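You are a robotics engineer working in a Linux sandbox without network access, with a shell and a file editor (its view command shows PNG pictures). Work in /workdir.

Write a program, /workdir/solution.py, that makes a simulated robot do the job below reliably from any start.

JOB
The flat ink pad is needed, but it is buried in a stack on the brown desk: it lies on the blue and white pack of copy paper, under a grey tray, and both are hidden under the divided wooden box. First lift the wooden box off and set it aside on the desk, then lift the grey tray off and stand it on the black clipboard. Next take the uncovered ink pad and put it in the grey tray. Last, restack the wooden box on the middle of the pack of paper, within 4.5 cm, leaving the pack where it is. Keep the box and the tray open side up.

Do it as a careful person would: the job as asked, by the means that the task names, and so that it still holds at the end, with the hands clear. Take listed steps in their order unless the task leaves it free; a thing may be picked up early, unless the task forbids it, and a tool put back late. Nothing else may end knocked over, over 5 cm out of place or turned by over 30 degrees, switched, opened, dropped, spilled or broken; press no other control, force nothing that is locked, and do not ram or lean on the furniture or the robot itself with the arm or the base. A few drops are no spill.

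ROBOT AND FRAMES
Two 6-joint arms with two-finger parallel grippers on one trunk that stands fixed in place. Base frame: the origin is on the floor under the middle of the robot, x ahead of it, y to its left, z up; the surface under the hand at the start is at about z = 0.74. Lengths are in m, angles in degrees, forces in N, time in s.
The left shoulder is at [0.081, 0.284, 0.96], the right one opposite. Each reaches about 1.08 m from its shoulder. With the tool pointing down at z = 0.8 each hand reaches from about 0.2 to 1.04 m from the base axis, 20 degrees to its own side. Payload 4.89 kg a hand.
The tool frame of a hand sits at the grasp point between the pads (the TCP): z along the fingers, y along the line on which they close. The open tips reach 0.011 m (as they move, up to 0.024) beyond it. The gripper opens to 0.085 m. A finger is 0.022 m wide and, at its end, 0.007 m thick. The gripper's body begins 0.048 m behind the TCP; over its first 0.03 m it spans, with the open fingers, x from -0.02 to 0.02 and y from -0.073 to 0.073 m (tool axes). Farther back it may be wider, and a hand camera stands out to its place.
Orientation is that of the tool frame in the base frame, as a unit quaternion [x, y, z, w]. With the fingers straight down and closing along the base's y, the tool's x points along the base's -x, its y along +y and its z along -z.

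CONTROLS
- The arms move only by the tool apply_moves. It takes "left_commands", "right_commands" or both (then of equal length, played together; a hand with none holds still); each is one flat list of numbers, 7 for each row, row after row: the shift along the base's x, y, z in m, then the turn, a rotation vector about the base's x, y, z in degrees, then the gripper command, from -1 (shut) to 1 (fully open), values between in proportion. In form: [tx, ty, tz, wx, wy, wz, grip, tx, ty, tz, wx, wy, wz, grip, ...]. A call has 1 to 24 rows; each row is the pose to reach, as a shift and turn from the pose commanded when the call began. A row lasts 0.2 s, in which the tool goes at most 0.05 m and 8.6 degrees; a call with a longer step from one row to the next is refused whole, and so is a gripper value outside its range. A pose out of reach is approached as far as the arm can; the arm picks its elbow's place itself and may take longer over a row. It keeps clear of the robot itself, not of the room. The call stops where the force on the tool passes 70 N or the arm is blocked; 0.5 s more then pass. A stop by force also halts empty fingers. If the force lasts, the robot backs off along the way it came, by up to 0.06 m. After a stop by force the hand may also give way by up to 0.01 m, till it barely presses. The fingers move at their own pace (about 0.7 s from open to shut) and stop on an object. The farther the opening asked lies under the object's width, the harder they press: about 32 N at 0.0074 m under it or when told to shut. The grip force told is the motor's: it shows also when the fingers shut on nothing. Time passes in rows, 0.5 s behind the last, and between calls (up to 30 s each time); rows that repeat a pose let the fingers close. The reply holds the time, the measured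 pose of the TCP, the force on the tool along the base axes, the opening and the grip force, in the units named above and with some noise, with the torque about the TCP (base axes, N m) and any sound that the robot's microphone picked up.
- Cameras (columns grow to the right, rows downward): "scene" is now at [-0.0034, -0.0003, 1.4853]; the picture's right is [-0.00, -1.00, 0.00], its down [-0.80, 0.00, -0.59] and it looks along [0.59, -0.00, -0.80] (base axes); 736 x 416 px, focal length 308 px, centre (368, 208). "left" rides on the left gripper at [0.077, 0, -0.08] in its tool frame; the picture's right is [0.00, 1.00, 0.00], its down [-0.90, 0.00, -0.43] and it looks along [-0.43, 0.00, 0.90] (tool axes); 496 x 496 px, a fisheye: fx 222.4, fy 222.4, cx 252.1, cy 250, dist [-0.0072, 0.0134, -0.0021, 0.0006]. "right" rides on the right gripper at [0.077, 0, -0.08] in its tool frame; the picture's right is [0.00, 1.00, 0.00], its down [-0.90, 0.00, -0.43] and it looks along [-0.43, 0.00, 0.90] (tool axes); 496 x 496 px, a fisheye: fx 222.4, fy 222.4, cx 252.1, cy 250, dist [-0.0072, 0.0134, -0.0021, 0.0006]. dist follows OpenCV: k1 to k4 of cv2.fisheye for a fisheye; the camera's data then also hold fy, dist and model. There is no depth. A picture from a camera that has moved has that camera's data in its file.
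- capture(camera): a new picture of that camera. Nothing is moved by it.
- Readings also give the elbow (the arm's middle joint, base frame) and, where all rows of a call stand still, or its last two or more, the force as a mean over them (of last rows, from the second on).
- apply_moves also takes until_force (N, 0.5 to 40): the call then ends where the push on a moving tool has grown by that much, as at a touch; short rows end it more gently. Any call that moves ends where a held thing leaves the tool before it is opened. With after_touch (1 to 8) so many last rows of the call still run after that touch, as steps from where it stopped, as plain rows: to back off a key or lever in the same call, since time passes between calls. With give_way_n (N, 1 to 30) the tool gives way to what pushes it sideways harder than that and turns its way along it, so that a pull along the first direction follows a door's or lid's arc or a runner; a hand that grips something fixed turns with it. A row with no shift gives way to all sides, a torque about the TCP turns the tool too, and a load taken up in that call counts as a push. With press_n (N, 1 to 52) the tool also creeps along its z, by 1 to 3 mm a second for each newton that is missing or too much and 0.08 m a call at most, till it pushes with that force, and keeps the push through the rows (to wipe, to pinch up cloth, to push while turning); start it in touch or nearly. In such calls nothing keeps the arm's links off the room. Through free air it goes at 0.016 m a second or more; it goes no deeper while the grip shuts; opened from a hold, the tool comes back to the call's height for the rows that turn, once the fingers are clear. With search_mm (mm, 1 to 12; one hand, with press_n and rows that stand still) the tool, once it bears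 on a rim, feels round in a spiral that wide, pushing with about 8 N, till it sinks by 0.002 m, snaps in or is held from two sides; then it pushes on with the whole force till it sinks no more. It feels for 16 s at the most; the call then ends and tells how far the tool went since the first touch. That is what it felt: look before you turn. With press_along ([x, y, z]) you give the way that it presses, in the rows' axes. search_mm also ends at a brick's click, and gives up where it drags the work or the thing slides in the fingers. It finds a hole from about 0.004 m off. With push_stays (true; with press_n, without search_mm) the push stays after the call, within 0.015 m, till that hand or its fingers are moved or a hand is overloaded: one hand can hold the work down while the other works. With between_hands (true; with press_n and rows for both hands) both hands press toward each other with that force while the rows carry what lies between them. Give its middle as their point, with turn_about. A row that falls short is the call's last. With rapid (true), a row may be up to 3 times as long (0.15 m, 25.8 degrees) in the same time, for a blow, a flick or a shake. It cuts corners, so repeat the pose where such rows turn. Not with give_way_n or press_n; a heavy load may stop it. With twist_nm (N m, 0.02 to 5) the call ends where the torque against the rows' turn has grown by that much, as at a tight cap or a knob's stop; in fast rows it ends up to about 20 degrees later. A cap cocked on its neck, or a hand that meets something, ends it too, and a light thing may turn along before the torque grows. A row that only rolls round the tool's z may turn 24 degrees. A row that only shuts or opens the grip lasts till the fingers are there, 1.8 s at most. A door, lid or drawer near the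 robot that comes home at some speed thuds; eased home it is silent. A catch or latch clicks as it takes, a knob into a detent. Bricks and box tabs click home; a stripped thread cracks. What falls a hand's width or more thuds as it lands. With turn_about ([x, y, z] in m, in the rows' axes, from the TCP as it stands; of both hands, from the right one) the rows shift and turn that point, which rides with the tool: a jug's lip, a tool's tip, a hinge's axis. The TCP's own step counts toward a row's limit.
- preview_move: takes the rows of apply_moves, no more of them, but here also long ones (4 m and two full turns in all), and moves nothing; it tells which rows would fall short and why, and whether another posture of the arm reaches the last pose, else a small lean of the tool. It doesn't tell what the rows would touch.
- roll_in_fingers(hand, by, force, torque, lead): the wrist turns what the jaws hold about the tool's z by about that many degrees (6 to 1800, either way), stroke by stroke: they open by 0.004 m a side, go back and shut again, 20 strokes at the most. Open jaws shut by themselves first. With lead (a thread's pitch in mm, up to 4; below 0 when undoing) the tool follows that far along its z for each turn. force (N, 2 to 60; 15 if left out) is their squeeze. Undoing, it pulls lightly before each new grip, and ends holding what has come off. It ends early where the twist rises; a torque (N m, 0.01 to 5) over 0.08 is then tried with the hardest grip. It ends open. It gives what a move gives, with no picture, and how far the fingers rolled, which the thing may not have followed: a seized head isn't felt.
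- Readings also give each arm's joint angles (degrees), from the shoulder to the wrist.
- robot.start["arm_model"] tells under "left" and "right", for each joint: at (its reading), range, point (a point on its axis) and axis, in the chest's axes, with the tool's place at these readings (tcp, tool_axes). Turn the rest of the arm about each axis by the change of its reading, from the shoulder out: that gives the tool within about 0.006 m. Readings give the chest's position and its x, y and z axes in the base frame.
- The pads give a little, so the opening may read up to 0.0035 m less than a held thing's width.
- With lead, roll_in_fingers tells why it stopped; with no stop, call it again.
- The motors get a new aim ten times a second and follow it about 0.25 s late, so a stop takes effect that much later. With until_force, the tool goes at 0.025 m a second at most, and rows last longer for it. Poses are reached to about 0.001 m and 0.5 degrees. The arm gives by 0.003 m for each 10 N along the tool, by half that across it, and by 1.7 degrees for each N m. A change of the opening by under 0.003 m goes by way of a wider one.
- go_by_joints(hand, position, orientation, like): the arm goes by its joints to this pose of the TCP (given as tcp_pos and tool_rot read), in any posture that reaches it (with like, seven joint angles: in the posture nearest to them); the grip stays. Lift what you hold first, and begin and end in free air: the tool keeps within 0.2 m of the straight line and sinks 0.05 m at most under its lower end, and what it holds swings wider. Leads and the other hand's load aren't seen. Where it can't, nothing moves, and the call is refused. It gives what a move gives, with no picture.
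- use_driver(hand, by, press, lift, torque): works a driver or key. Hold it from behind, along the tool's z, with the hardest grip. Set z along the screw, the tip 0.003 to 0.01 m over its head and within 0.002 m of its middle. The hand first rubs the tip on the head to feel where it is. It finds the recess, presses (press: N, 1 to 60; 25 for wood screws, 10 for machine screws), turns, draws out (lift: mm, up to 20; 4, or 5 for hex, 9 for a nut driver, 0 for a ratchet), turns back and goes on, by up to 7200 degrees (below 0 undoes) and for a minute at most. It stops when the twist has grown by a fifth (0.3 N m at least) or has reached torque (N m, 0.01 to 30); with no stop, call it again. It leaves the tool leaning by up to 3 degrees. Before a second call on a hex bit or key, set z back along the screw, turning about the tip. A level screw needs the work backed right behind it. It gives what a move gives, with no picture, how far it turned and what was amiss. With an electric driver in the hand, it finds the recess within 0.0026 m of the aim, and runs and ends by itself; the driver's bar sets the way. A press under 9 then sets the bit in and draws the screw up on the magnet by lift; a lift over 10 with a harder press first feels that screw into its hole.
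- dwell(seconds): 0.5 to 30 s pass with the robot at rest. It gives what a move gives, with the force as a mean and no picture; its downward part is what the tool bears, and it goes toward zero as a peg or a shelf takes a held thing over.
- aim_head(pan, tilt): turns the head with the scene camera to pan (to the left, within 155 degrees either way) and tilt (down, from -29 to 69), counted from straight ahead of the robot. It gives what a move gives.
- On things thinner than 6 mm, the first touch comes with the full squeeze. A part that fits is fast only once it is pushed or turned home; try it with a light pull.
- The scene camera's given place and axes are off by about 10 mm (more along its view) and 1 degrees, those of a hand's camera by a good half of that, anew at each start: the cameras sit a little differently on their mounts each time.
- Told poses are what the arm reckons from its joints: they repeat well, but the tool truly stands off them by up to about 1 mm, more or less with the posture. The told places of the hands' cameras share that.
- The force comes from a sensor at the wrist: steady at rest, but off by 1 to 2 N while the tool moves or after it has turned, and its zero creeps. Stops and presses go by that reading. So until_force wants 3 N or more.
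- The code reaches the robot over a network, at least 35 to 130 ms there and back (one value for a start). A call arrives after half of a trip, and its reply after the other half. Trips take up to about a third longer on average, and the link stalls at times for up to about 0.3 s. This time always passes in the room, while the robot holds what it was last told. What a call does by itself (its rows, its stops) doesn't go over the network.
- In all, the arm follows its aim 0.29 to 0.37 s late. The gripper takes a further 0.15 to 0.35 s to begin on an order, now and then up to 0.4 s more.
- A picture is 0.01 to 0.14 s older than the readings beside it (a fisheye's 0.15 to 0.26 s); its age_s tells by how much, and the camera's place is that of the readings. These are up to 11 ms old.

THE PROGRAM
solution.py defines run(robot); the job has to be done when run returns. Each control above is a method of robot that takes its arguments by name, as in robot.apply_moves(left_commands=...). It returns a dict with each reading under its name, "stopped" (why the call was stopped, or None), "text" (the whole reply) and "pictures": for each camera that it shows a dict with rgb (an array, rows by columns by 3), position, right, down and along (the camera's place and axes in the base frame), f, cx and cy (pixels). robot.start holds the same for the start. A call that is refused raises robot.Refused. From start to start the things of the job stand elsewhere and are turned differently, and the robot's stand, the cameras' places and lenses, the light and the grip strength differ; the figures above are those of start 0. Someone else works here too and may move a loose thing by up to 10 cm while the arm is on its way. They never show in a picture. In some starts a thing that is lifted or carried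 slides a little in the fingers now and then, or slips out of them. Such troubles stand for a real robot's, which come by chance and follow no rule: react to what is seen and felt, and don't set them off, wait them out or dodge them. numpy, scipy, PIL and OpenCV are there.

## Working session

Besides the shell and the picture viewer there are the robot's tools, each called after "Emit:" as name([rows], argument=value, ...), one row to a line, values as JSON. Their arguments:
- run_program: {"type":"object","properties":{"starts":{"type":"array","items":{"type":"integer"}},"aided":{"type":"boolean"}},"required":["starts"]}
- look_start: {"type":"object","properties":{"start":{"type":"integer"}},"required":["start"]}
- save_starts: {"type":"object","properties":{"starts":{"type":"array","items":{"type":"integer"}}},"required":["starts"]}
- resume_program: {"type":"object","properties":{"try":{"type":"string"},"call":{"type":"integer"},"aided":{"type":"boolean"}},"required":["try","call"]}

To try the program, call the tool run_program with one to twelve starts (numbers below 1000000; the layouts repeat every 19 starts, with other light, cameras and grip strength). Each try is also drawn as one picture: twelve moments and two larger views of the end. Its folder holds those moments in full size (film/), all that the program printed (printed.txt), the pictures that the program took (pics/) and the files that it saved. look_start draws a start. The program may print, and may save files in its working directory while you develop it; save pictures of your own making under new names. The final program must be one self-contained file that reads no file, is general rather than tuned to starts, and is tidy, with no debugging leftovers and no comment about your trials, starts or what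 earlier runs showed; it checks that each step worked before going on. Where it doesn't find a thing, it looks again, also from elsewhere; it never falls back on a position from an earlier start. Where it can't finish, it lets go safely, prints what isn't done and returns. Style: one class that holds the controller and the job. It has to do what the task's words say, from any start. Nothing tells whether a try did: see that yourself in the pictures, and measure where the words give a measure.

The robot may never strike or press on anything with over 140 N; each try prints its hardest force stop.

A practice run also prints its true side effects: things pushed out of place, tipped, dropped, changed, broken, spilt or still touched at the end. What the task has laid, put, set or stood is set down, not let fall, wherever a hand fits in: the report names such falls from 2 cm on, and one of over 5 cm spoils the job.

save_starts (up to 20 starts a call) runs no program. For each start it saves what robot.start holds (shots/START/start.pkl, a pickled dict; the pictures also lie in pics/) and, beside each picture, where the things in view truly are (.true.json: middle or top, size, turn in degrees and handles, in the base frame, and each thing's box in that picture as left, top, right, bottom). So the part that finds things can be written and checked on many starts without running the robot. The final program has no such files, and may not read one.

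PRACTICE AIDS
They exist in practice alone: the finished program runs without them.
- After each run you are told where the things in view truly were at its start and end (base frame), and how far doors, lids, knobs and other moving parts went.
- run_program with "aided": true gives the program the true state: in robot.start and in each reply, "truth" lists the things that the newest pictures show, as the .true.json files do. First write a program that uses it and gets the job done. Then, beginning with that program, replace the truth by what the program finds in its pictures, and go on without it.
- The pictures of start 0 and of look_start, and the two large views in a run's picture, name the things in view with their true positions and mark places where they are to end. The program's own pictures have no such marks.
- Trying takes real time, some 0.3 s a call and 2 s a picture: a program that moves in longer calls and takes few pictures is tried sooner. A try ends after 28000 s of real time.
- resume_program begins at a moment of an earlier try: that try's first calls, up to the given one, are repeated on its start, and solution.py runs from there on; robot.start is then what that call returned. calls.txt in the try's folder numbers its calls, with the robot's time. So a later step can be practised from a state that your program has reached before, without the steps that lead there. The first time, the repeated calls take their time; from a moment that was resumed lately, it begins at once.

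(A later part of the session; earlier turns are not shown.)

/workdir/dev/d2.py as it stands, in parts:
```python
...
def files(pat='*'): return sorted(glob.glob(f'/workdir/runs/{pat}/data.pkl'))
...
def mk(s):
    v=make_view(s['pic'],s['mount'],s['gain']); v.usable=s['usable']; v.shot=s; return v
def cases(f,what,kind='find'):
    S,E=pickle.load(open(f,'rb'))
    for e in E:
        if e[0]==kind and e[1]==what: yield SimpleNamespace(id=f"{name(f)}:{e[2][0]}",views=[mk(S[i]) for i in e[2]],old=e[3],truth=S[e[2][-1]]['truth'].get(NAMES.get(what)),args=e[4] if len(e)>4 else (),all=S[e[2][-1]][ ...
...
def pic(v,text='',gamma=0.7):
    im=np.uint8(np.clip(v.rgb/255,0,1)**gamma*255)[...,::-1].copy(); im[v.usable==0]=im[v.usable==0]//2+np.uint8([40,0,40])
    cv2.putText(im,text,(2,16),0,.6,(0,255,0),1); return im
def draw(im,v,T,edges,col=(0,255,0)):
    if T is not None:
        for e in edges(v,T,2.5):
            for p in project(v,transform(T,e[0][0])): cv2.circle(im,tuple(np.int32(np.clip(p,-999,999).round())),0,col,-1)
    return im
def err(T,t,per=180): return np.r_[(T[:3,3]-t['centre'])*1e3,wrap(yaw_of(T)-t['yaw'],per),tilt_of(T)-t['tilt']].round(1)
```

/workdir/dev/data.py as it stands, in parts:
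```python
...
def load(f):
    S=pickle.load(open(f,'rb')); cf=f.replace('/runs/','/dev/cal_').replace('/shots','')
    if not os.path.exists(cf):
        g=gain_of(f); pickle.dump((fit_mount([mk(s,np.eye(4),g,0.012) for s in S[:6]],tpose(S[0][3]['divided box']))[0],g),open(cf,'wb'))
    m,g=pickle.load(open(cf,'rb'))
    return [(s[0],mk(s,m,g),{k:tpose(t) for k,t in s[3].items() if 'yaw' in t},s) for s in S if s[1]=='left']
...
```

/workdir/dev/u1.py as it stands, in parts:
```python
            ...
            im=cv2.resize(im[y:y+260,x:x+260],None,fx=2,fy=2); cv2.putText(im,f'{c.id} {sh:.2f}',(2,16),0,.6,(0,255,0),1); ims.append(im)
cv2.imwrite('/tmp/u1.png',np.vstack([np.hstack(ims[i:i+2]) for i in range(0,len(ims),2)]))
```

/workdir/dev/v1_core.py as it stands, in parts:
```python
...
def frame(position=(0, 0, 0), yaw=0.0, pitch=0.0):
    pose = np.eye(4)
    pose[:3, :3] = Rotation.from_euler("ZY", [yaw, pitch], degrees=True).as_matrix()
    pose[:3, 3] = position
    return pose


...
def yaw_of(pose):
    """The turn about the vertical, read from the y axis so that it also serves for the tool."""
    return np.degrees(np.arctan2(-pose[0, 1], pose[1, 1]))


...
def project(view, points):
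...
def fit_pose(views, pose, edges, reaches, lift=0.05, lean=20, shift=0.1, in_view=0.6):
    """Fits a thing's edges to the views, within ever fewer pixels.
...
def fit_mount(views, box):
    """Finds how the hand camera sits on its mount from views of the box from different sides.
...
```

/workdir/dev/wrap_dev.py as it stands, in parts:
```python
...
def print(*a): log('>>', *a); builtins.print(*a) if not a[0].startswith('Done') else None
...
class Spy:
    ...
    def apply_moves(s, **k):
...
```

Emit:
run_program(starts=[62,63,58,60,65,66,67,68], aided=true)

```text
start 62: the program ran to its end; ended at 452 s after 273 calls; force stops 0; side effects: none; picture: runs/027_start62/film.png
truly, at the start (base frame, m): divided box middle [0.595, 0.313, 0.892], turned -180.0 degrees; brown desk middle [0.63, 0.865, 0.37], turned 90.0 degrees; clipboard middle [0.58, 0.042, 0.746], turned -20.0 degrees; ream of paper middle [0.65, 0.32, 0.766], turned 180.0 degrees; clipboard clip middle [0.675, 0.007, 0.751], turned to -0.0 degrees (shut 0.0, open 30.0); computer mouse middle [0.671, 0.728, 0.758], turned 102.0 degrees
truly, at the end (base frame, m): divided box middle [0.65, 0.319, 0.841], turned 90.0 degrees; brown desk middle [0.63, 0.865, 0.37], turned 90.0 degrees; ball tray middle [0.546, 0.054, 0.761], turned -110.0 degrees; clipboard middle [0.58, 0.042, 0.746], turned -20.0 degrees; ink pad middle [0.547, 0.053, 0.757], turned -109.0 degrees; ream of paper middle [0.65, 0.32, 0.766], turned 180.0 degrees
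truly, parts that move: clipboard clip turns from 0 (shut) to 30 (open) degrees: -0 at the start, -0 to -0 on the way, -0 at the end; computer screen turns from 0 (shut) to 12 (open) degrees: -0.2 at the start, -0.2 to -0.2 on the way, -0.2 at the end; computer power button slides from 0 (shut) to 3 (open) mm: -0 at the start, -0 to -0 on the way, -0 at the end
The job is done.

start 63: the program ran to its end; ended at 467 s after 282 calls; force stops 0; side effects: none; picture: runs/027_start63/film.png
truly, at the start (base frame, m): divided box middle [0.595, 0.313, 0.892], turned -180.0 degrees; brown desk middle [0.63, 0.865, 0.37], turned 90.0 degrees; clipboard middle [0.679, 0.02, 0.746], turned -173.0 degrees; ream of paper middle [0.65, 0.32, 0.766], turned 180.0 degrees; clipboard clip middle [0.579, 0.008, 0.751], turned to -0.0 degrees (shut 0.0, open 30.0); computer mouse middle [0.671, 0.728, 0.758], turned 102.0 degrees
truly, at the end (base frame, m): divided box middle [0.651, 0.319, 0.841], turned -90.0 degrees; brown desk middle [0.63, 0.865, 0.37], turned 90.0 degrees; ball tray middle [0.718, 0.026, 0.761], turned 97.0 degrees; clipboard middle [0.679, 0.02, 0.746], turned -173.0 degrees; ink pad middle [0.718, 0.026, 0.757], turned 97.0 degrees; ream of paper middle [0.65, 0.32, 0.766], turned 180.0 degrees; clipboard clip middle [0.579, 0.008, 0.751], turned to -0.0 degrees (shut 0.0, open 30.0)
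truly, parts that move: clipboard clip turns from 0 (shut) to 30 (open) degrees: -0 at the start, -0 to -0 on the way, -0 at the end; computer power button slides from 0 (shut) to 3 (open) mm: -0 at the start, -0 to -0 on the way, -0 at the end; computer screen turns from 0 (shut) to 12 (open) degrees: -0.2 at the start, -0.2 to -0.2 on the way, -0.2 at the end
The job is done.

start 58: the program ran to its end; ended at 478 s after 273 calls; force stops 0; side effects: none; picture: runs/027_start58/film.png
truly, at the start (base frame, m): divided box middle [0.555, 0.137, 0.892], turned 0.0 degrees; brown desk middle [0.52, -0.415, 0.37], turned -90.0 degrees; ball tray middle [0.55, 0.132, 0.825], turned 0.0 degrees; clipboard middle [0.402, 0.369, 0.746], turned -165.0 degrees; ream of paper middle [0.5, 0.13, 0.766], turned 0.0 degrees; computer mouse middle [0.479, -0.278, 0.758], turned -78.0 degrees; computer power button middle [0.427, -0.385, 0.817], slid to -0.0 (shut 0.0, open 0.003); mouse cord middle [0.358, -0.41, 0.751]
truly, at the end (base frame, m): divided box middle [0.5, 0.129, 0.841], turned 90.0 degrees; brown desk middle [0.52, -0.415, 0.37], turned -90.0 degrees; ball tray middle [0.437, 0.378, 0.761], turned -75.0 degrees; clipboard middle [0.402, 0.369, 0.746], turned -165.0 degrees; ink pad middle [0.438, 0.378, 0.757], turned -75.0 degrees; ream of paper middle [0.5, 0.13, 0.766], turned 0.0 degrees; computer screen middle [0.442, -0.57, 0.964], turned to -0.2 degrees (shut 0.0, open 12.0)
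truly, parts that move: computer power button slides from 0 (shut) to 3 (open) mm: -0 at the start, -0 to -0 on the way, -0 at the end; computer screen turns from 0 (shut) to 12 (open) degrees: -0.2 at the start, -0.2 to -0.2 on the way, -0.2 at the end; clipboard clip turns from 0 (shut) to 30 (open) degrees: -0 at the start, -0 to -0 on the way, -0 at the end
The job is done.

start 60: the program ran to its end; ended at 467 s after 294 calls; force stops 0; side effects: none; picture: runs/027_start60/film.png
truly, at the start (base frame, m): divided box middle [0.605, 0.087, 0.892], turned 0.0 degrees; brown desk middle [0.57, -0.465, 0.37], turned -90.0 degrees; ball tray middle [0.6, 0.082, 0.825], turned 0.0 degrees; clipboard middle [0.615, 0.353, 0.746], turned -28.0 degrees; ream of paper middle [0.55, 0.08, 0.766], turned 0.0 degrees; computer mouse middle [0.529, -0.328, 0.758], turned -78.0 degrees; computer power button middle [0.477, -0.435, 0.817], slid to -0.0 (shut 0.0, open 0.003); clipboard clip middle [0.704, 0.305, 0.751], turned to -0.0 degrees (shut 0.0, open 30.0); mouse cord middle [0.408, -0.46, 0.751]; computer screen middle [0.492, -0.62, 0.964], turned to -0.2 degrees (shut 0.0, open 12.0); desktop computer middle [0.498, -0.618, 0.867], turned -77.0 degrees
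truly, at the end (base frame, m): divided box middle [0.555, 0.079, 0.841], turned 90.0 degrees; brown desk middle [0.57, -0.465, 0.37], turned -90.0 degrees; ball tray middle [0.581, 0.369, 0.761], turned 62.0 degrees; clipboard middle [0.615, 0.353, 0.746], turned -28.0 degrees; ink pad middle [0.583, 0.367, 0.757], turned 62.0 degrees; ream of paper middle [0.55, 0.08, 0.766], turned 0.0 degrees; computer screen middle [0.492, -0.62, 0.964], turned to -0.2 degrees (shut 0.0, open 12.0)
truly, parts that move: computer power button slides from 0 (shut) to 3 (open) mm: -0 at the start, -0 to -0 on the way, -0 at the end; clipboard clip turns from 0 (shut) to 30 (open) degrees: -0 at the start, -0 to -0 on the way, -0 at the end; computer screen turns from 0 (shut) to 12 (open) degrees: -0.2 at the start, -0.2 to -0.2 on the way, -0.2 at the end
The ink pad slipped out of the fingers.
The job is done.

start 65: the program ran to its end; ended at 492 s after 307 calls; force stops 0; side effects: none; picture: runs/027_start65/film.png
truly, at the start (base frame, m): divided box middle [0.555, 0.137, 0.892], turned 0.0 degrees; brown desk middle [0.52, -0.415, 0.37], turned -90.0 degrees; ball tray middle [0.55, 0.132, 0.825], turned 0.0 degrees; clipboard middle [0.646, 0.397, 0.746], turned 6.0 degrees; ream of paper middle [0.5, 0.13, 0.766], turned 0.0 degrees; clipboard clip middle [0.746, 0.408, 0.751], turned to -0.0 degrees (shut 0.0, open 30.0); computer mouse middle [0.479, -0.278, 0.758], turned -78.0 degrees; computer power button middle [0.427, -0.385, 0.817], slid to -0.0 (shut 0.0, open 0.003); computer screen middle [0.442, -0.57, 0.964], turned to -0.2 degrees (shut 0.0, open 12.0)
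truly, at the end (base frame, m): divided box middle [0.499, 0.129, 0.841], turned 90.0 degrees; brown desk middle [0.52, -0.415, 0.37], turned -90.0 degrees; ball tray middle [0.606, 0.39, 0.761], turned -84.0 degrees; clipboard middle [0.646, 0.397, 0.746], turned 6.0 degrees; ink pad middle [0.606, 0.389, 0.757], turned -83.0 degrees; ream of paper middle [0.5, 0.13, 0.766], turned 0.0 degrees; computer screen middle [0.442, -0.57, 0.964], turned to -0.2 degrees (shut 0.0, open 12.0); clipboard clip middle [0.746, 0.408, 0.751], turned to -0.0 degrees (shut 0.0, open 30.0)
truly, parts that move: clipboard clip turns from 0 (shut) to 30 (open) degrees: -0 at the start, -0 to -0 on the way, -0 at the end; computer power button slides from 0 (shut) to 3 (open) mm: -0 at the start, -0 to -0 on the way, -0 at the end; computer screen turns from 0 (shut) to 12 (open) degrees: -0.2 at the start, -0.2 to -0.2 on the way, -0.2 at the end
The job is done.

start 66: the program ran to its end; ended at 433 s after 272 calls; force stops 0; side effects: none; picture: runs/027_start66/film.png
truly, at the start (base frame, m): divided box middle [0.555, 0.137, 0.892], turned 0.0 degrees; brown desk middle [0.52, -0.415, 0.37], turned -90.0 degrees; ball tray middle [0.55, 0.132, 0.825], turned 0.0 degrees; clipboard middle [0.629, 0.396, 0.746], turned 162.0 degrees; ream of paper middle [0.5, 0.13, 0.766], turned 0.0 degrees; computer mouse middle [0.479, -0.278, 0.758], turned -78.0 degrees; computer power button middle [0.427, -0.385, 0.817], slid to -0.0 (shut 0.0, open 0.003); clipboard clip middle [0.532, 0.427, 0.751], turned to -0.0 degrees (shut 0.0, open 30.0); mouse cord middle [0.358, -0.41, 0.751]; computer screen middle [0.442, -0.57, 0.964], turned to -0.2 degrees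 (shut 0.0, open 12.0)
truly, at the end (base frame, m): divided box middle [0.501, 0.13, 0.841], turned -90.0 degrees; brown desk middle [0.52, -0.415, 0.37], turned -90.0 degrees; ball tray middle [0.664, 0.383, 0.761], turned -108.0 degrees; clipboard middle [0.629, 0.396, 0.746], turned 162.0 degrees; ink pad middle [0.664, 0.383, 0.757], turned 72.0 degrees; ream of paper middle [0.5, 0.13, 0.766], turned 0.0 degrees; computer screen middle [0.442, -0.57, 0.964], turned to -0.2 degrees (shut 0.0, open 12.0); clipboard clip middle [0.532, 0.427, 0.751], turned to -0.0 degrees (shut 0.0, open 30.0)
truly, parts that move: computer power button slides from 0 (shut) to 3 (open) mm: -0 at the start, -0 to -0 on the way, -0 at the end; clipboard clip turns from 0 (shut) to 30 (open) degrees: -0 at the start, -0 to -0 on the way, -0 at the end; computer screen turns from 0 (shut) to 12 (open) degrees: -0.2 at the start, -0.2 to -0.2 on the way, -0.2 at the end
The job is done.

start 67: the program ran to its end; ended at 458 s after 271 calls; force stops 0; side effects: none; picture: runs/027_start67/film.png
truly, at the start (base frame, m): divided box middle [0.605, 0.087, 0.892], turned 0.0 degrees; brown desk middle [0.57, -0.465, 0.37], turned -90.0 degrees; ball tray middle [0.6, 0.082, 0.825], turned 0.0 degrees; clipboard middle [0.585, 0.306, 0.746], turned 180.0 degrees; ream of paper middle [0.55, 0.08, 0.766], turned 0.0 degrees; computer mouse middle [0.529, -0.328, 0.758], turned -78.0 degrees; clipboard clip middle [0.484, 0.307, 0.751], turned to -0.0 degrees (shut 0.0, open 30.0); mouse cord middle [0.408, -0.46, 0.751]; computer screen middle [0.492, -0.62, 0.964], turned to -0.2 degrees (shut 0.0, open 12.0)
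truly, at the end (base frame, m): divided box middle [0.553, 0.08, 0.841], turned 90.0 degrees; brown desk middle [0.57, -0.465, 0.37], turned -90.0 degrees; ball tray middle [0.627, 0.307, 0.761], turned -91.0 degrees; clipboard middle [0.585, 0.306, 0.746], turned 180.0 degrees; ink pad middle [0.629, 0.307, 0.757], turned 90.0 degrees; ream of paper middle [0.55, 0.08, 0.766], turned 0.0 degrees; computer screen middle [0.492, -0.62, 0.964], turned to -0.2 degrees (shut 0.0, open 12.0); clipboard clip middle [0.484, 0.307, 0.751], turned to -0.0 degrees (shut 0.0, open 30.0)
truly, parts that move: clipboard clip turns from 0 (shut) to 30 (open) degrees: -0 at the start, -0 to -0 on the way, -0 at the end; computer screen turns from 0 (shut) to 12 (open) degrees: -0.2 at the start, -0.2 to -0.2 on the way, -0.2 at the end; computer power button slides from 0 (shut) to 3 (open) mm: -0 at the start, -0 to -0 on the way, -0 at the end
The job is done.

start 68: the program ran to its end; ended at 445 s after 274 calls; force stops 0; side effects: none; picture: runs/027_start68/film.png
truly, at the start (base frame, m): divided box middle [0.555, 0.137, 0.892], turned 0.0 degrees; brown desk middle [0.52, -0.415, 0.37], turned -90.0 degrees; ball tray middle [0.55, 0.132, 0.825], turned 0.0 degrees; clipboard middle [0.39, 0.418, 0.746], turned 167.0 degrees; ream of paper middle [0.5, 0.13, 0.766], turned 0.0 degrees; computer mouse middle [0.479, -0.278, 0.758], turned -78.0 degrees; computer power button middle [0.427, -0.385, 0.817], slid to -0.0 (shut 0.0, open 0.003); clipboard clip middle [0.291, 0.44, 0.751], turned to -0.0 degrees (shut 0.0, open 30.0); computer screen middle [0.442, -0.57, 0.964], turned to -0.2 degrees (shut 0.0, open 12.0)
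truly, at the end (base frame, m): divided box middle [0.499, 0.129, 0.841], turned 90.0 degrees; brown desk middle [0.52, -0.415, 0.37], turned -90.0 degrees; ball tray middle [0.425, 0.408, 0.761], turned 77.0 degrees; clipboard middle [0.39, 0.418, 0.746], turned 167.0 degrees; ink pad middle [0.425, 0.407, 0.757], turned 77.0 degrees; ream of paper middle [0.5, 0.13, 0.766], turned 0.0 degrees; computer screen middle [0.442, -0.57, 0.964], turned to -0.2 degrees (shut 0.0, open 12.0); clipboard clip middle [0.291, 0.44, 0.751], turned to -0.0 degrees (shut 0.0, open 30.0)
truly, parts that move: computer power button slides from 0 (shut) to 3 (open) mm: -0 at the start, -0 to -0 on the way, -0 at the end; clipboard clip turns from 0 (shut) to 30 (open) degrees: -0 at the start, -0 to -0 on the way, -0 at the end; computer screen turns from 0 (shut) to 12 (open) degrees: -0.2 at the start, -0.2 to -0.2 on the way, -0.2 at the end
The job is done.
```

```bash
cd /workdir/dev; export OMP_NUM_THREADS=1; grep -E 'under box|unmoved.*False|slipped' ../runs/027*/log.txt | cut -c1-200
cat > u2.py <<'E'
from d2 import *
ims=[]
for f in files(sys.argv[1]):
    for c in cases(f,'pack','under'):
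        out=[]
        for d in [(0,0),(0.02,0),(-0.02,0),(0.045,0),(-0.045,0),(0.08,0),(0,0.01),(0,0.03),(0,-0.045)]:
            out.append(fit_pose(c.views,c.old@frame((*d,0)),pack_outline,(4,2.5),0.001,0.2,in_view=0.2)[1])
        print(c.id,np.round(out,2))
        for v in c.views:
            im=draw(pic(v,''),v,c.old,pack_outline)
            p=project(v,c.old[:3,3]); x,y=np.int32(np.clip(p-(75,120),0,(496-150,496-240)))
            im=cv2.resize(im[y:y+240,x:x+150],None,fx=1.5,fy=1.5); cv2.putText(im,f'{c.id} {out[0]:.2f}',(2,16),0,.6,(0,255,0),1); ims.append(im)
cv2.imwrite('/tmp/u1.png',np.vstack([np.hstack(ims[i:i+8]) for i in range(0,len(ims),8)]))
E
python3 u2.py '027*'
```

```text
../runs/027_start58/log.txt:  under box [71, 72] 1.0
../runs/027_start60/log.txt:>> The ink pad slipped out of the fingers.
../runs/027_start60/log.txt:  under box [77, 78] 1.0
../runs/027_start62/log.txt:  under box [71, 72] 1.0
../runs/027_start63/log.txt:  under box [74, 75] 1.0
../runs/027_start65/log.txt:  unmoved ink pad False
../runs/027_start65/log.txt:  under box [81, 82] 1.0
../runs/027_start66/log.txt:  under box [71, 72] 1.0
../runs/027_start67/log.txt:  under box [71, 72] 1.0
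../runs/027_start68/log.txt:  under box [71, 72] 1.0
027/58:71 [1.   0.79 0.87 0.73 0.74 0.41 1.   0.29 0.04]
027/60:77 [1.   0.79 1.   0.76 0.73 0.38 0.89 0.08 0.03]
027/62:71 [1.   0.82 0.91 0.73 0.71 0.57 1.   0.17 0.16]
027/63:74 [1.   0.95 0.96 0.74 0.72 0.49 1.   0.18 0.14]
027/65:81 [1.   0.84 0.95 0.72 0.73 0.4  1.   0.16 0.14]
027/66:71 [1.   0.85 0.95 0.74 0.73 0.4  1.   0.24 0.14]
027/67:71 [1.   0.95 1.   0.73 0.72 0.41 0.82 0.46 0.22]
027/68:71 [1.   0.77 0.87 0.73 0.72 0.41 1.   0.24 0.16]
```

View /tmp/u1.png

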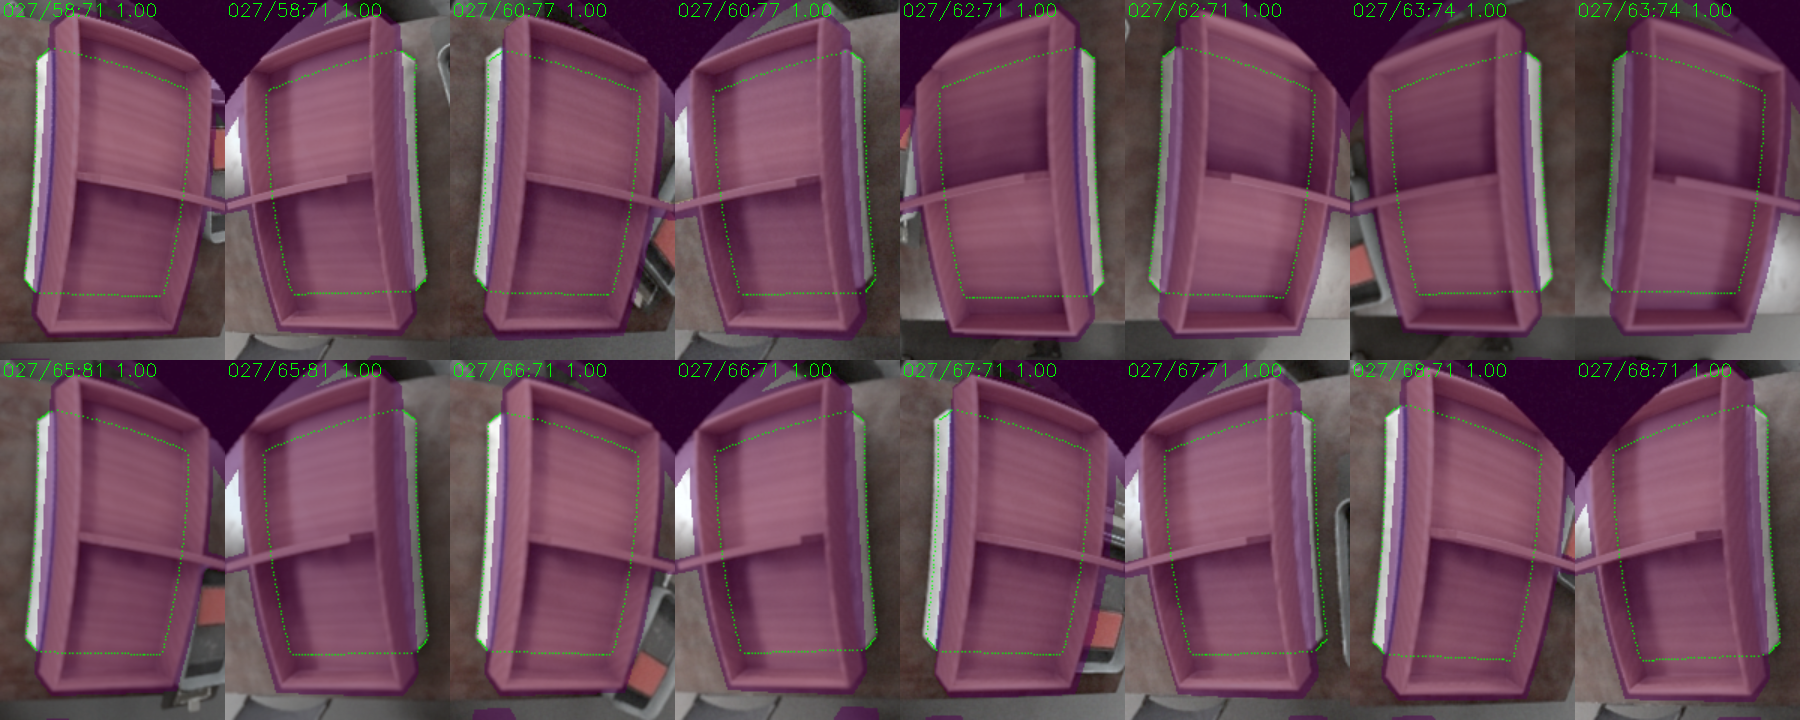

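```bash
cd /workdir/dev; grep -E 'find|carry|>>' ../runs/027_start67/log.txt | cut -c1-150; echo; grep -v '^    ' ../runs/027_start60/log.txt | sed -n '/place_in_tray/,/restack/p' | cut -c1-150
```

```text
  find box [0, 1] [0.6056 0.0849 0.8889] yaw -180.0 tilt 5.6 [1. 1. 1. 1.] err [ 0.6 -2.1 -3.1] 0.0 truetilt 6 1.0s
  find box [2, 3] [0.606  0.0838 0.8908] yaw 180.0 tilt 5.6 [1. 1. 1. 1.] err [ 1.  -3.2 -1.2] -0.0 truetilt 6 1.2s
  find box [10, 11] [0.6074 0.0834 0.8918] yaw 180.0 tilt 5.7 [1. 1. 1. 1.] err [ 2.4 -3.6 -0.2] -0.0 truetilt 6 1.2s
  find desk [12, 13] [ 0.576  -0.1862  0.74  ] yaw 87.0 tilt 0.0 [0.045 0.015 0.015 0.01 ]  0.9s
  carry box [ 0.576  -0.1862  0.789 ] yaw -93.0 tilt 0.0
  find box [20, 21] [ 0.5798 -0.1863  0.7894] yaw 86.9 tilt 0.6 [1. 1. 1. 1.] err [4.8 0.7 0.4] -0.1 truetilt 0 1.0s
>> Done: set the wooden box aside on the desk
  find tray [22, 23] [0.6034 0.0759 0.825 ] yaw -0.0 tilt 2.6 [0.92  0.92  0.526 0.393] err [ 3.4 -3.1 -0. ] -0.0 truetilt 0 2.2s
  find clipboard [24, 25] [0.5884 0.3008 0.7428] yaw 178.9 tilt 0.1 [0.859 0.858 0.858 0.857] err [ 3.4 -5.2 -3.2] -1.1 truetilt 0 3.2s
  find clipboard [26, 27] [0.5903 0.3084 0.7423] yaw 179.8 tilt 0.1 [0.771 0.77  0.769 0.453] err [ 5.3  2.4 -3.7] -0.2 truetilt 0 3.3s
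  find clipboard [28, 29] [0.5891 0.3075 0.7432] yaw 179.6 tilt 0.0 [0.814 0.814 0.814 0.557] err [ 4.1  1.5 -2.8] -0.4 truetilt 0 3.2s
  find pack [30, 31] [0.5542 0.0818 0.7673] yaw -0.0 tilt 0.1 [0.69 0.82] err [4.2 1.8 1.3] -0.0 truetilt 0 1.5s
  carry tray [0.6251 0.3072 0.7627] yaw -90.4 tilt 0.0
  find tray [39, 40] [0.6245 0.3061 0.7632] yaw 89.4 tilt 0.4 [0.961 0.583 0.523 0.405] err [-2.5 -0.9  2.2] 0.4 truetilt 0 3.1s
  find clipboard [41, 42] [0.5822 0.3049 0.7426] yaw 179.6 tilt 0.1 [0.82  0.82  0.503 0.471] err [-2.8 -1.1 -3.4] -0.4 truetilt 0 3.2s
>> Done: stand the grey tray on the clipboard
  find ink pad [43, 44] [0.6018 0.0761 0.7983] yaw -0.4 tilt 0.9 [0.98  0.98  0.565 0.562] err [ 1.8 -3.9 -1.7] -0.4 truetilt 0 0.5s
  find tray [45, 46] [0.6308 0.3084 0.7631] yaw 89.4 tilt 0.4 [0.946 0.546 0.225 0.216] err [3.8 1.4 2.1] 0.4 truetilt 0 3.1s
  carry ink pad [0.6308 0.3084 0.7586] yaw 89.4 tilt 0.0
  find ink pad [53, 54] [0.6337 0.3083 0.7545] yaw 89.8 tilt 0.6 [1.    1.    0.752 0.744] err [ 4.7  1.3 -2.5] -0.2 truetilt 0 0.4s
  find tray [55, 56] [0.6307 0.3083 0.7632] yaw 89.4 tilt 0.4 [0.972 0.449 0.238 0.226] err [3.7 1.3 2.2] 0.4 truetilt 0 2.8s
>> Done: put the ink pad in the tray
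  find box [57, 58] [ 0.5798 -0.1862  0.7892] yaw 86.8 tilt 0.8 [1. 1. 1. 1.] err [4.8 0.8 0.2] -0.2 truetilt 0 1.2s
  find pack [59, 60] [0.5537 0.0816 0.7674] yaw -0.1 tilt 0.1 [1.9 1. ] err [3.7 1.6 1.4] -0.1 truetilt 0 1.4s
  carry box [0.5536 0.0815 0.8424] yaw 89.9 tilt 0.1
  find box [67, 68] [0.5561 0.0815 0.8429] yaw 90.0 tilt 0.1 [0.942 0.942 0.94  0.94 ] err [3.1 1.5 1.9] -0.0 truetilt 0 1.0s
  find pack [69, 70] None [0.12 0.  ] TRUE [0.55, 0.08, 0.766] 0.0 0 1.5s
>> Done: restack the box on the pack of paper
  find tray [73, 74] [0.6321 0.3087 0.7622] yaw 89.5 tilt 1.0 [0.946 0.296 0.241 0.195] err [5.1 1.7 1.2] 0.5 truetilt 0 3.1s
  find clipboard [75, 76] [0.5891 0.3075 0.7426] yaw 179.5 tilt 0.1 [0.832 0.831 0.831 0.55 ] err [ 4.1  1.5 -3.4] -0.5 truetilt 0 3.0s
  find ink pad [77, 78] [0.6335 0.3084 0.754 ] yaw 89.9 tilt 1.1 [0.998 0.998 0.749 0.746] err [ 4.5  1.4 -3. ] -0.1 truetilt 0 0.6s
  find tray [79, 80] [0.6321 0.3085 0.7623] yaw 89.4 tilt 0.9 [0.963 0.256 0.204 0.189] err [5.1 1.5 1.3] 0.4 truetilt 0 2.6s
>> The job is done.

PUT ink pad place_in_tray
  find ink pad [41, 42] [0.5998 0.0736 0.7973] yaw -0.5 tilt 0.5 [0.98  0.978 0.545 0.542] err [-0.2 -6.4 -2.7] -0.5 truetilt 0 0.6s
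  find tray [43, 44] [0.5839 0.3655 0.7616] yaw 61.7 tilt 0.5 [0.972 0.526 0.368 0.359] err [ 2.9 -3.5  0.6] -0.3 truetilt 0 2.9s
  unmoved ink pad True
  unmoved ink pad True
  carry ink pad [0.5839 0.3655 0.7571] yaw 61.7 tilt 0.0
  sag ink pad 47 1.8 [0.946, 0.93, 0.922, 0.922, 0.38] true [0.6 2.4 2.2] tilt 0 (0.4) z 0.815
  sag ink pad 48 20.0 [0.38, 0.364, 0.348, 0.314, 0.295] true [  2.8 -14.8 -12.8] tilt 0 (0.4) z 0.8
>> The ink pad slipped out of the fingers.
  carried False
  find ink pad [49, 50] [0.6007 0.0761 0.797 ] yaw 0.3 tilt 0.5 [0.985 0.983 0.552 0.55 ] err [-0.3 -5.9 -3. ] -0.7 truetilt 0 0.4s
  find tray [51, 52] [0.584  0.3653 0.7618] yaw 61.8 tilt 0.3 [0.97  0.52  0.412 0.381] err [ 3.  -3.7  0.8] -0.2 truetilt 0 2.9s
  unmoved ink pad True
  unmoved ink pad True
  carry ink pad [0.584  0.3653 0.7573] yaw 61.8 tilt 0.0
  sag ink pad 55 0.6 [0.957, 0.957, 0.542, 0.477, 0.38] true [0.4 2.3 2.7] tilt 1 (0.3) z 0.815
  sag ink pad 56 1.4 [0.955, 0.947, 0.947, 0.822, 0.38] true [-0.1  1.6  3.2] tilt 1 (0.4) z 0.816
  sag ink pad 57 1.5 [0.93, 0.93, 0.93, 0.692, 0.38] true [-0.9  1.9  2.7] tilt 0 (0.2) z 0.817
  sag ink pad 58 2.0 [0.953, 0.953, 0.953, 0.92, 0.38] true [-1.1  1.8  2.4] tilt 0 (0.4) z 0.803
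  carried True
  find ink pad [59, 60] [0.5865 0.3639 0.7553] yaw 62.0 tilt 1.8 [0.983 0.978 0.865 0.865] err [ 3.5 -3.1 -1.7] 0.0 truetilt 0 0.5s
  find tray [61, 62] [0.584  0.3652 0.762 ] yaw 61.9 tilt 0.0 [0.989 0.358 0.308 0.299] err [ 3.  -3.8  1. ] -0.1 truetilt 0 2.9s
>> Done: put the ink pad in the tray
PUT box place_on_pack
  find box [63, 64] [ 0.5794 -0.1876  0.7896] yaw 87.0 tilt 0.2 [0.953 0.95  0.95  0.95 ] err [ 3.4 -2.6  0.6] -0.0 truetilt 0 1.3s
  find pack [65, 66] [0.5539 0.078  0.7663] yaw -0.1 tilt 0.1 [1.92 1.  ] err [ 3.9 -2.   0.3] -0.1 truetilt 0 1.4s
  unmoved box True
  unmoved box True
  carry box [0.5538 0.0779 0.8413] yaw 89.9 tilt 0.1
  sag box 69 5.7 [0.713, 0.713, 0.713, 0.592, 0.38] true [ 0.4  2.3 -0.6] tilt 0 (0.2) z 0.866
  sag box 70 5.8 [0.713, 0.713, 0.712, 0.565, 0.38] true [-0.2  1.6 -1. ] tilt 0 (0.2) z 0.867
  sag box 71 3.8 [0.671, 0.671, 0.533, 0.38, 0.007] true [ 0.3  1.5 -1.3] tilt 0 (0.1) z 0.868
  sag box 72 5.6 [0.713, 0.665, 0.537, 0.38, 0.067] true [ 0.1  1.4 -0.2] tilt 0 (0.2) z 0.866
  carried True
  find box [73, 74] [0.5582 0.0773 0.8416] yaw 89.6 tilt 0.1 [0.995 0.995 0.995 0.995] err [ 3.2 -1.7  0.6] -0.4 truetilt 0 1.1s
  find pack [75, 76] None [0.11 0.  ] TRUE [0.55, 0.08, 0.766] 0.0 0 1.1s
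  under box [77, 78] 1.0
>> Done: restack the box on the pack of paper
PUT ink pad place_in_tray
  find ink pad [83, 84] [0.5865 0.3636 0.7555] yaw 62.1 tilt 2.2 [0.98  0.98  0.873 0.873] err [ 3.5 -3.4 -1.5] 0.1 truetilt 0 0.5s
  find tray [85, 86] [0.5841 0.3651 0.7621] yaw 61.9 tilt 0.6 [0.989 0.371 0.311 0.263] err [ 3.1 -3.9  1.1] -0.1 truetilt 0 2.9s
>> The job is done.
```

```bash
cd /workdir/dev; export OMP_NUM_THREADS=1; for d in ../runs/02[4-7]*; do echo -n "$(basename $d) "; grep -E 'find (box|ink pad|pack) ' $d/log.txt | awk '/find box/{n++; if(n==3||n==4) print} /find ink/{m++; if(m==1) print}' | sed -E 's/.*err (\[[^]]*\]).*/\1/' | tr '\n' ' '; echo; done
cat > c1.py <<'E'
from d2 import *
for f in sys.argv[1:]:
    S,E=pickle.load(open(f'/workdir/runs/{f}/data.pkl','rb'))
    i0=max(i for i,s in enumerate(S) if np.allclose(s['mount'],np.eye(4)))-5
    views=[mk(s) for s in S[i0:i0+6]]; box=S[i0]['poses']['box']
    m,sh=fit_mount(views,box)
    print(f,i0,(m[:3,3]*1e3).round(1),Rotation.from_matrix(m[:3,:3]).as_rotvec(degrees=True).round(2),round(sh,3))
E
python3 c1.py $(ls ../runs | grep -E '^02[47]')
```

```text
024_start0 [ 1.6 -0.4 -0.9] [ 0.8  1.2 -0.9] [ 1.  -0.5 -2.7] 
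024_start15 [ 1.2 -0.  -0.6] [0.5 0.1 0.7] [ 0.9  0.2 -1.8] 
024_start19 [ 1.3 -0.   0.8] [0.3 1.1 1.1] [ 1.1  0.2 -2.5] 
024_start2 [ 0.8 -1.1 -0.5] [ 0.1  0.2 -0. ] [ 1.  -1.  -2.6] 
024_start21 [-0.  -0.6  1.2] [ 0.3 -1.3  2.5] [ 0.5 -1.5 -0.2] 
024_start26 [-1.3 -0.2  0. ] [-0.7 -1.1  0.5] [-1.2  1.1 -1.2] 
024_start30 [ 0.1 -0.7 -0.9] [-0.3  0.1 -0.5] [ 0.2 -1.1 -2.5] 
024_start31 [ 1.3 -1.1 -0.6] [-0.   0.9 -0.4] [ 0.4 -1.4 -1.3] 
025_start33 [ 0.8 -0.1 -1.2] [ 0.1  0.4 -0.4] [ 0.6 -0.6 -2.7] 
025_start35 [ 0.2 -1.5 -0.3] [-0.2 -0.7 -0.4] [ 0.1 -1.5 -2. ] 
025_start39 [1.4 0.2 0.1] [2.7 0.6 1.6] [ 1.4  0.1 -1.3] 
025_start43 [ 0.4 -0.2  1.2] [0.8 0.4 2.2] [ 0.6  1.1 -0.3] 
026_start33 [ 0.8  0.1 -1.1] [-0.1 -0.5 -0.2] [ 0.6 -0.3 -2.3] 
027_start58 [ 0.9 -0.3 -0.8] [ 1.   1.4 -1.5] [ 1.2 -0.4 -2.2] 
027_start60 [-0.7 -5.9 -1.2] [ 3.  -2.8  0.3] [-0.2 -6.4 -2.7] 
027_start62 [-0.6 -1.1  1.4] [-0.  -1.6  1.7] [-0.2 -0.2 -0.3] 
027_start63 [-0.1 -0.1  1.8] [ 0.5 -0.8  3.3] [ 0.3  1.  -0.4] 
027_start65 [-0.4 -0.9 -0.2] [-1.1  0.9 -0.1] [-0.6 -1.3 -1.6] 
027_start66 [ 0.7 -1.1 -0.4] [-0.2 -0.2  0.7] [ 0.6 -1.7 -2.1] 
027_start67 [ 2.4 -3.6 -0.2] [4.8 0.7 0.4] [ 1.8 -3.9 -1.7] 
027_start68 [ 0.2 -1.6 -1.7] [-0.3  0.1 -2.2] [ 0.  -1.9 -2.6] 
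024_start0 4 [-2.1  5.7  3.9] [-0.13  0.05  0.21] 0.996
024_start15 4 [-4.6 -5.5  7.2] [ 0.24 -0.77 -0.17] 0.997
024_start19 4 [7.  0.5 6.3] [-0.07  0.22  0.42] 0.992
024_start2 4 [ 1.5  3.7 -9.6] [-0.42 -0.18  0.5 ] 0.996
024_start21 4 [-0.6 -0.8 -0.1] [ 0.06 -0.04 -0.15] 1.0
024_start26 4 [-0.5  3.9 -1.5] [-0.51  0.55  0.25] 1.0
024_start30 4 [-4.   2.1  1.4] [0.14 0.02 0.55] 0.999
024_start31 4 [4.3 2.4 6.8] [ 0.35 -0.27 -0.04] 0.994
027_start58 4 [ 8.  -0.9  2.7] [-0.18 -0.3  -0.04] 1.0
027_start60 4 [ 0.3 -3.  -2. ] [-0.43 -0.52 -0.25] 0.998
027_start62 4 [-4.5 -1.1 12.4] [-0.47 -0.15 -0.27] 1.0
027_start63 4 [ 2.1 -2.4 -4.5] [ 0.03  0.25 -0.04] 1.0
027_start65 4 [-1.5 -1.5  1.6] [-0.05  0.02  0.21] 0.993
027_start66 4 [ 1.3  2.3 -4.9] [-0.26 -0.14  0.07] 0.994
027_start67 4 [-0.2 -0.6 -1.8] [-0.47 -0.07 -0.11] 0.998
027_start68 4 [ 0.7  5.3 20.8] [-0.73  0.59  0.29] 0.996
```

```bash
cd /workdir/dev; export OMP_NUM_THREADS=1; cat > c2.py <<'E'
from d2 import *
for f in sys.argv[1:]:
    S,E=pickle.load(open(f'/workdir/runs/{f}/data.pkl','rb'))
    i0=4
    mount=S[10]['mount']
    t=S[10]['truth']['divided box']; print(f,t['centre'],t['yaw'],t['tilt'])
    box=S[12]['poses']['box']
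    for i in range(0,12):
        s=dict(S[i]); s['mount']=mount; v=mk(s)
        p,sh=fit_pose([v],box,box_edges,(8,4,2.5))
        print(i,err(p,S[i]['truth']['divided box']),round(sh,2),S[i]['pic'].get('age_s'),S[i]['tool'][:3,3].round(3),round(yaw_of(S[i]['tool'])),S[i]['truth']['divided box']['centre'])
    views=[mk({**s,'mount':mount}) for s in S[4:10]]
    m,sh=fit_mount(views,box); print('again',(m[:3,3]*1e3).round(1),Rotation.from_matrix(m[:3,:3]).as_rotvec(degrees=True).round(2),round(sh,3))
E
python3 c2.py 027_start60 027_start67 027_start66
```

```text
027_start60 [0.605, 0.087, 0.892] 0.0 6
0 [-0.6 -6.  -0.2 -0.1 -0.6] 1.0 0.24 [0.702 0.11  1.17 ] 0 [0.605, 0.087, 0.892]
1 [ 0.  -5.  -1.4 -0.1 -0.5] 1.0 0.251 [0.753 0.19  1.17 ] 0 [0.605, 0.087, 0.892]
2 [-0.6 -6.6 -0.5  0.1 -0.6] 0.99 0.249 [0.657 0.045 1.1  ] 0 [0.605, 0.087, 0.892]
3 [-0.1 -5.3 -1.3 -0.1 -0.5] 1.0 0.227 [0.707 0.125 1.1  ] 0 [0.605, 0.087, 0.892]
4 [-0.3 -5.8 -1.7  0.1 -0.7] 1.0 0.242 [0.682 0.334 1.12 ] 0 [0.605, 0.087, 0.892]
5 [-0.  -7.  -0.5  0.1 -0.7] 1.0 0.258 [ 0.682 -0.119  1.12 ] 0 [0.605, 0.087, 0.892]
6 [ 0.1 -7.3 -0.5  0.1 -0.7] 1.0 0.257 [ 0.681 -0.118  1.124] 0 [0.605, 0.087, 0.892]
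7 [-0.3 -7.2 -0.5  0.2 -0.8] 1.0 0.232 [ 0.68  -0.117  1.132] 0 [0.605, 0.087, 0.892]
8 [-0.3 -5.8 -1.4 -0.  -0.5] 1.0 0.259 [0.69  0.084 1.059] 0 [0.605, 0.087, 0.892]
9 [-0.4 -5.4 -1.3 -0.1 -0.4] 1.0 0.246 [0.683 0.084 1.04 ] 0 [0.605, 0.087, 0.892]
10 [-0.6 -6.8 -0.5  0.1 -0.7] 0.99 0.236 [0.658 0.044 1.1  ] 0 [0.605, 0.087, 0.892]
11 [ 0.1 -5.4 -1.6 -0.  -0.5] 1.0 0.257 [0.707 0.124 1.101] 0 [0.605, 0.087, 0.892]
again [ 0.3 -0.3 -0.2] [-0.07 -0.01 -0.  ] 0.999
027_start67 [0.605, 0.087, 0.892] 0.0 6
0 [ 3.  -2.8 -0.6 -0.  -0.8] 1.0 0.168 [0.702 0.36  1.17 ] 0 [0.605, 0.087, 0.892]
1 [ 3.  -2.7 -2.2  0.1 -0.6] 1.0 0.192 [0.752 0.44  1.17 ] 0 [0.605, 0.087, 0.892]
2 [ 2.8 -5.5  1.1  0.1 -0.9] 1.0 0.191 [0.658 0.045 1.17 ] 0 [0.605, 0.087, 0.892]
3 [ 3.4 -3.3 -0.4 -0.1 -0.4] 1.0 0.195 [0.708 0.125 1.17 ] 0 [0.605, 0.087, 0.892]
4 [ 2.5 -3.2 -0.8  0.1 -0.7] 1.0 0.163 [0.683 0.335 1.121] 0 [0.605, 0.087, 0.892]
5 [ 2.8 -5.4  0.3  0.1 -0.8] 1.0 0.18 [ 0.682 -0.12   1.12 ] 0 [0.605, 0.087, 0.892]
6 [ 2.9 -5.6  0.4  0.1 -0.7] 1.0 0.178 [ 0.681 -0.12   1.124] 0 [0.605, 0.087, 0.892]
7 [ 3.  -5.5  0.6  0.1 -0.8] 1.0 0.183 [ 0.679 -0.118  1.132] 0 [0.605, 0.087, 0.892]
8 [ 2.6 -3.5 -0.6 -0.  -0.4] 1.0 0.185 [0.691 0.084 1.06 ] 0 [0.605, 0.087, 0.892]
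9 [ 2.4 -3.4 -0.3 -0.1 -0.3] 1.0 0.185 [0.684 0.084 1.04 ] 0 [0.605, 0.087, 0.892]
10 [ 2.6 -4.5  0.5 -0.  -0.6] 0.99 0.18 [0.658 0.044 1.101] 0 [0.605, 0.087, 0.892]
11 [ 2.9 -3.  -0.5 -0.1 -0.4] 1.0 0.181 [0.708 0.123 1.101] 0 [0.605, 0.087, 0.892]
again [ 0.2 -0.  -0.2] [-0.05 -0.   -0.  ] 0.998
027_start66 [0.555, 0.137, 0.892] 0.0 6
0 [-0.8  0.1  3.3 -0.1 -0.7] 1.0 0.207 [0.502 0.36  1.171] 0 [0.555, 0.137, 0.892]
1 [-0.  -0.5  3.3  0.2 -0.9] 0.96 0.225 [0.552 0.44  1.17 ] 0 [0.555, 0.137, 0.892]
2 [ 0.9 -2.8  1.4  0.2 -1. ] 0.99 0.227 [0.606 0.096 1.17 ] 0 [0.555, 0.137, 0.892]
3 [ 1.8 -0.8  0.2 -0.1 -0.8] 1.0 0.203 [0.656 0.176 1.17 ] 0 [0.555, 0.137, 0.892]
4 [ 1.5 -2.1 -0.9  0.1 -0.8] 1.0 0.199 [0.631 0.385 1.117] 0 [0.555, 0.137, 0.892]
5 [ 1.5 -2.2  0.8  0.2 -0.7] 1.0 0.226 [ 0.631 -0.115  1.117] 0 [0.555, 0.137, 0.892]
6 [ 0.9 -1.7  0.8  0.  -0.8] 0.99 0.207 [0.581 0.062 1.137] -69 [0.555, 0.137, 0.892]
7 [ 1.3 -1.8  0.7 -0.1 -0.8] 0.99 0.205 [0.581 0.207 1.137] 70 [0.555, 0.137, 0.892]
8 [ 1.2 -0.6 -0.5 -0.  -0.5] 1.0 0.223 [0.639 0.134 1.056] 0 [0.555, 0.137, 0.892]
9 [ 1.  -0.7 -0.5 -0.1 -0.4] 1.0 0.219 [0.632 0.134 1.037] 0 [0.555, 0.137, 0.892]
10 [ 0.8 -1.9  0.4  0.2 -0.8] 0.99 0.218 [0.607 0.095 1.097] 0 [0.555, 0.137, 0.892]
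11 [ 1.2 -0.8 -0.5 -0.1 -0.8] 1.0 0.203 [0.656 0.175 1.097] 0 [0.555, 0.137, 0.892]
again [ 0.  -0.  -0.2] [-0.02 -0.01 -0.  ] 0.994
```

```bash
cd /workdir; sed -n 1,26p runs/027_start60/log.txt | cut -c1-220; echo; grep -hE '^    [lr] ' runs/02[2-7]*/log.txt | sed -E 's/^.* w[0-9.]+ [-0-9.]+ ?//' | sed -E 's/[0-9.]+/N/g' | sort | uniq -c | sort -rn; grep -c 'blocked' runs/0*/log.txt | grep -v ':0'
```

```text
    r t3.6 n14 [0.5503, -0.4801, 1.3004] F[0.5, 0.3, -0.1] w0.0851 0.0 
    l t6.3 n10 [0.7014, 0.1103, 1.1694] F[0.0, 0.1, 0.5] w0.0851 0.1 
    l t9.2 n5 [0.7525, 0.1896, 1.1702] F[0.3, -0.3, 0.3] w0.0851 0.1 
  find box [0, 1] [0.6052 0.0847 0.8901] yaw -180.0 tilt 5.1 [1. 1. 1. 1.] err [ 0.2 -2.3 -1.9] 0.0 truetilt 6 1.1s
    l t13.7 n8 [0.657, 0.0452, 1.1003] F[0.5, -0.1, 0.5] w0.0851 0.1 
    l t16.6 n5 [0.7074, 0.1248, 1.1001] F[-0.2, -0.2, 0.1] w0.0851 0.1 
  find box [2, 3] [0.6056 0.0838 0.8904] yaw -179.9 tilt 5.2 [0.997 0.997 0.997 0.997] err [ 0.6 -3.2 -1.6] 0.1 truetilt 6 0.8s
    l t20.9 n8 [0.6822, 0.3342, 1.1202] F[0.5, 0.0, 0.4] w0.0851 0.0 
    l t25.6 n15 [0.682, -0.1192, 1.1201] F[0.1, 0.2, 0.5] w0.0851 0.0 
    l t27.6 n11 [0.6808, -0.1178, 1.1243] F[0.5, -0.4, 0.2] w0.0851 0.1 
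    l t29.7 n11 [0.6797, -0.1169, 1.1317] F[-0.1, -0.2, 0.2] w0.0851 0.1 
    l t33.4 n9 [0.6903, 0.0843, 1.0589] F[-0.6, -0.7, 0.5] w0.0851 0.0 
    l t36.3 n5 [0.6825, 0.0836, 1.0403] F[0.1, -0.2, 0.3] w0.0851 0.1 
PUT box place_on_desk
    l t39.8 n5 [0.6577, 0.0443, 1.1002] F[0.4, 0.3, 0.4] w0.0851 0.0 
    l t42.6 n5 [0.7067, 0.1236, 1.1005] F[-0.2, -0.2, 0.1] w0.0851 0.0 
  find box [10, 11] [0.6043 0.0811 0.8908] yaw 180.0 tilt 5.7 [1. 1. 1. 1.] err [-0.7 -5.9 -1.2] -0.0 truetilt 6 1.1s
    l t48.7 n15 [0.6058, 0.3968, 1.1699] F[0.8, -1.8, -2.8] w0.0851 0.0 
    l t54.9 n22 [0.6049, -0.1567, 1.1696] F[0.0, 1.4, 2.7] w0.0851 0.0 
    l t55.9 n3 [0.6042, -0.1585, 1.1694] F[-0.4, 0.9, 3.1] w0.0851 0.1 
  find desk [12, 13] [ 0.5756 -0.1862  0.74  ] yaw 87.0 tilt 0.0 [0.045 0.015 0.015 0.011]  0.8s
    l t62.4 n16 [0.6052, 0.0897, 0.9804] F[0.3, -0.2, 0.7] w0.0452 0.2 
  unmoved box True
    l t67.9 n18 [0.6048, 0.0832, 0.911] F[0.2, 0.7, -0.1] w0.0452 0.0 
  unmoved box True
    l t71.3 n1 [0.6045, 0.0832, 0.9102] F[0.1, 1.1, -0.6] w0.0079 31.0 

   3821 
    153 stopped in row N (left hand): the force on the tool changed by as much as was asked; the 
     20 stopped in row N (left hand): the force on the tool changed by as much as was asked; the c
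      5 stopped in row N (left hand): the held thing left the tool; the commanded pose is now the 
      1 stopped in row N (left hand): the held thing left the tool; the commanded pose is now the
runs/017_start1/log.txt:7
runs/017_start6/log.txt:7
runs/022_start12/log.txt:8
runs/022_start15/log.txt:8
runs/022_start19/log.txt:8
runs/022_start2/log.txt:8
runs/022_start21/log.txt:8
runs/023_start12/log.txt:1
runs/025_start35/log.txt:1
runs/025_start39/log.txt:1
runs/025_start43/log.txt:1
```

```bash
cd /workdir; sed -n 14,34p runs/027_start60/calls.txt | cut -c1-300; ls runs/027_start60/film runs/027_start60/pics | head -30
```

```text
14 20.9 s apply_moves
15 21.9 s dwell
16 22.0 s capture
17 25.6 s apply_moves
18 26.6 s dwell
19 26.6 s capture
20 27.6 s apply_moves
21 28.6 s dwell
22 28.7 s capture
23 29.7 s apply_moves
24 30.7 s dwell
25 30.8 s capture
26 33.4 s apply_moves
27 34.5 s dwell
28 34.5 s capture
29 36.3 s apply_moves
30 37.4 s dwell
31 37.4 s capture
32 39.8 s apply_moves
33 40.8 s dwell
34 40.9 s capture
runs/027_start60/film:
00_0s.png
01_27s.png
02_49s.png
03_74s.png
04_101s.png
05_119s.png
06_157s.png
07_193s.png
08_251s.png
09_316s.png
10_373s.png
11_467s.png

runs/027_start60/pics:
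000_left.json
000_left.png
000_right.json
000_right.png
000_scene.json
000_scene.png
005_left.json
005_left.png
008_left.json
008_left.png
012_left.json
012_left.png
015_left.json
015_left.png
019_left.json
```

View /workdir/runs/027_start60/film/01_27s.png

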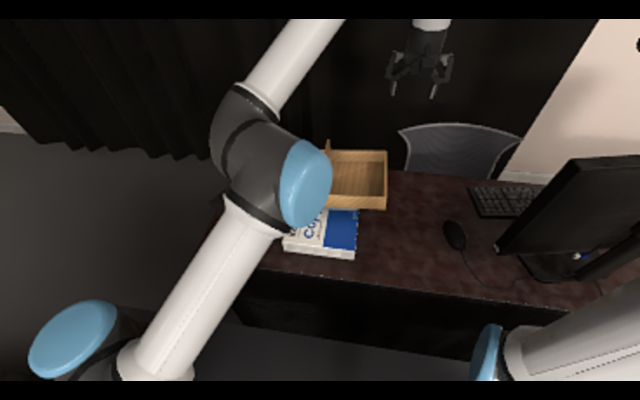

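```bash
cd /workdir; cat > solution.py <<'E'
import numpy as np
def run(robot):
    print(robot.start['text'][:1200])
    print(robot.preview_move(left_commands=[0,-0.04,0,0,0,0,1])['text'][:700])
    print(robot.preview_move(left_commands=[0,0.02,0,0,0,-8,1,0,0.04,0,0,0,-16,1])['text'][:700])
    r=robot.apply_moves(left_commands=[0,0.016,0,0,0,-8,1,0,0.032,0,0,0,-16,1]); print(r['stopped'], r['text'][:700])
E
```

```text
(no output)
```

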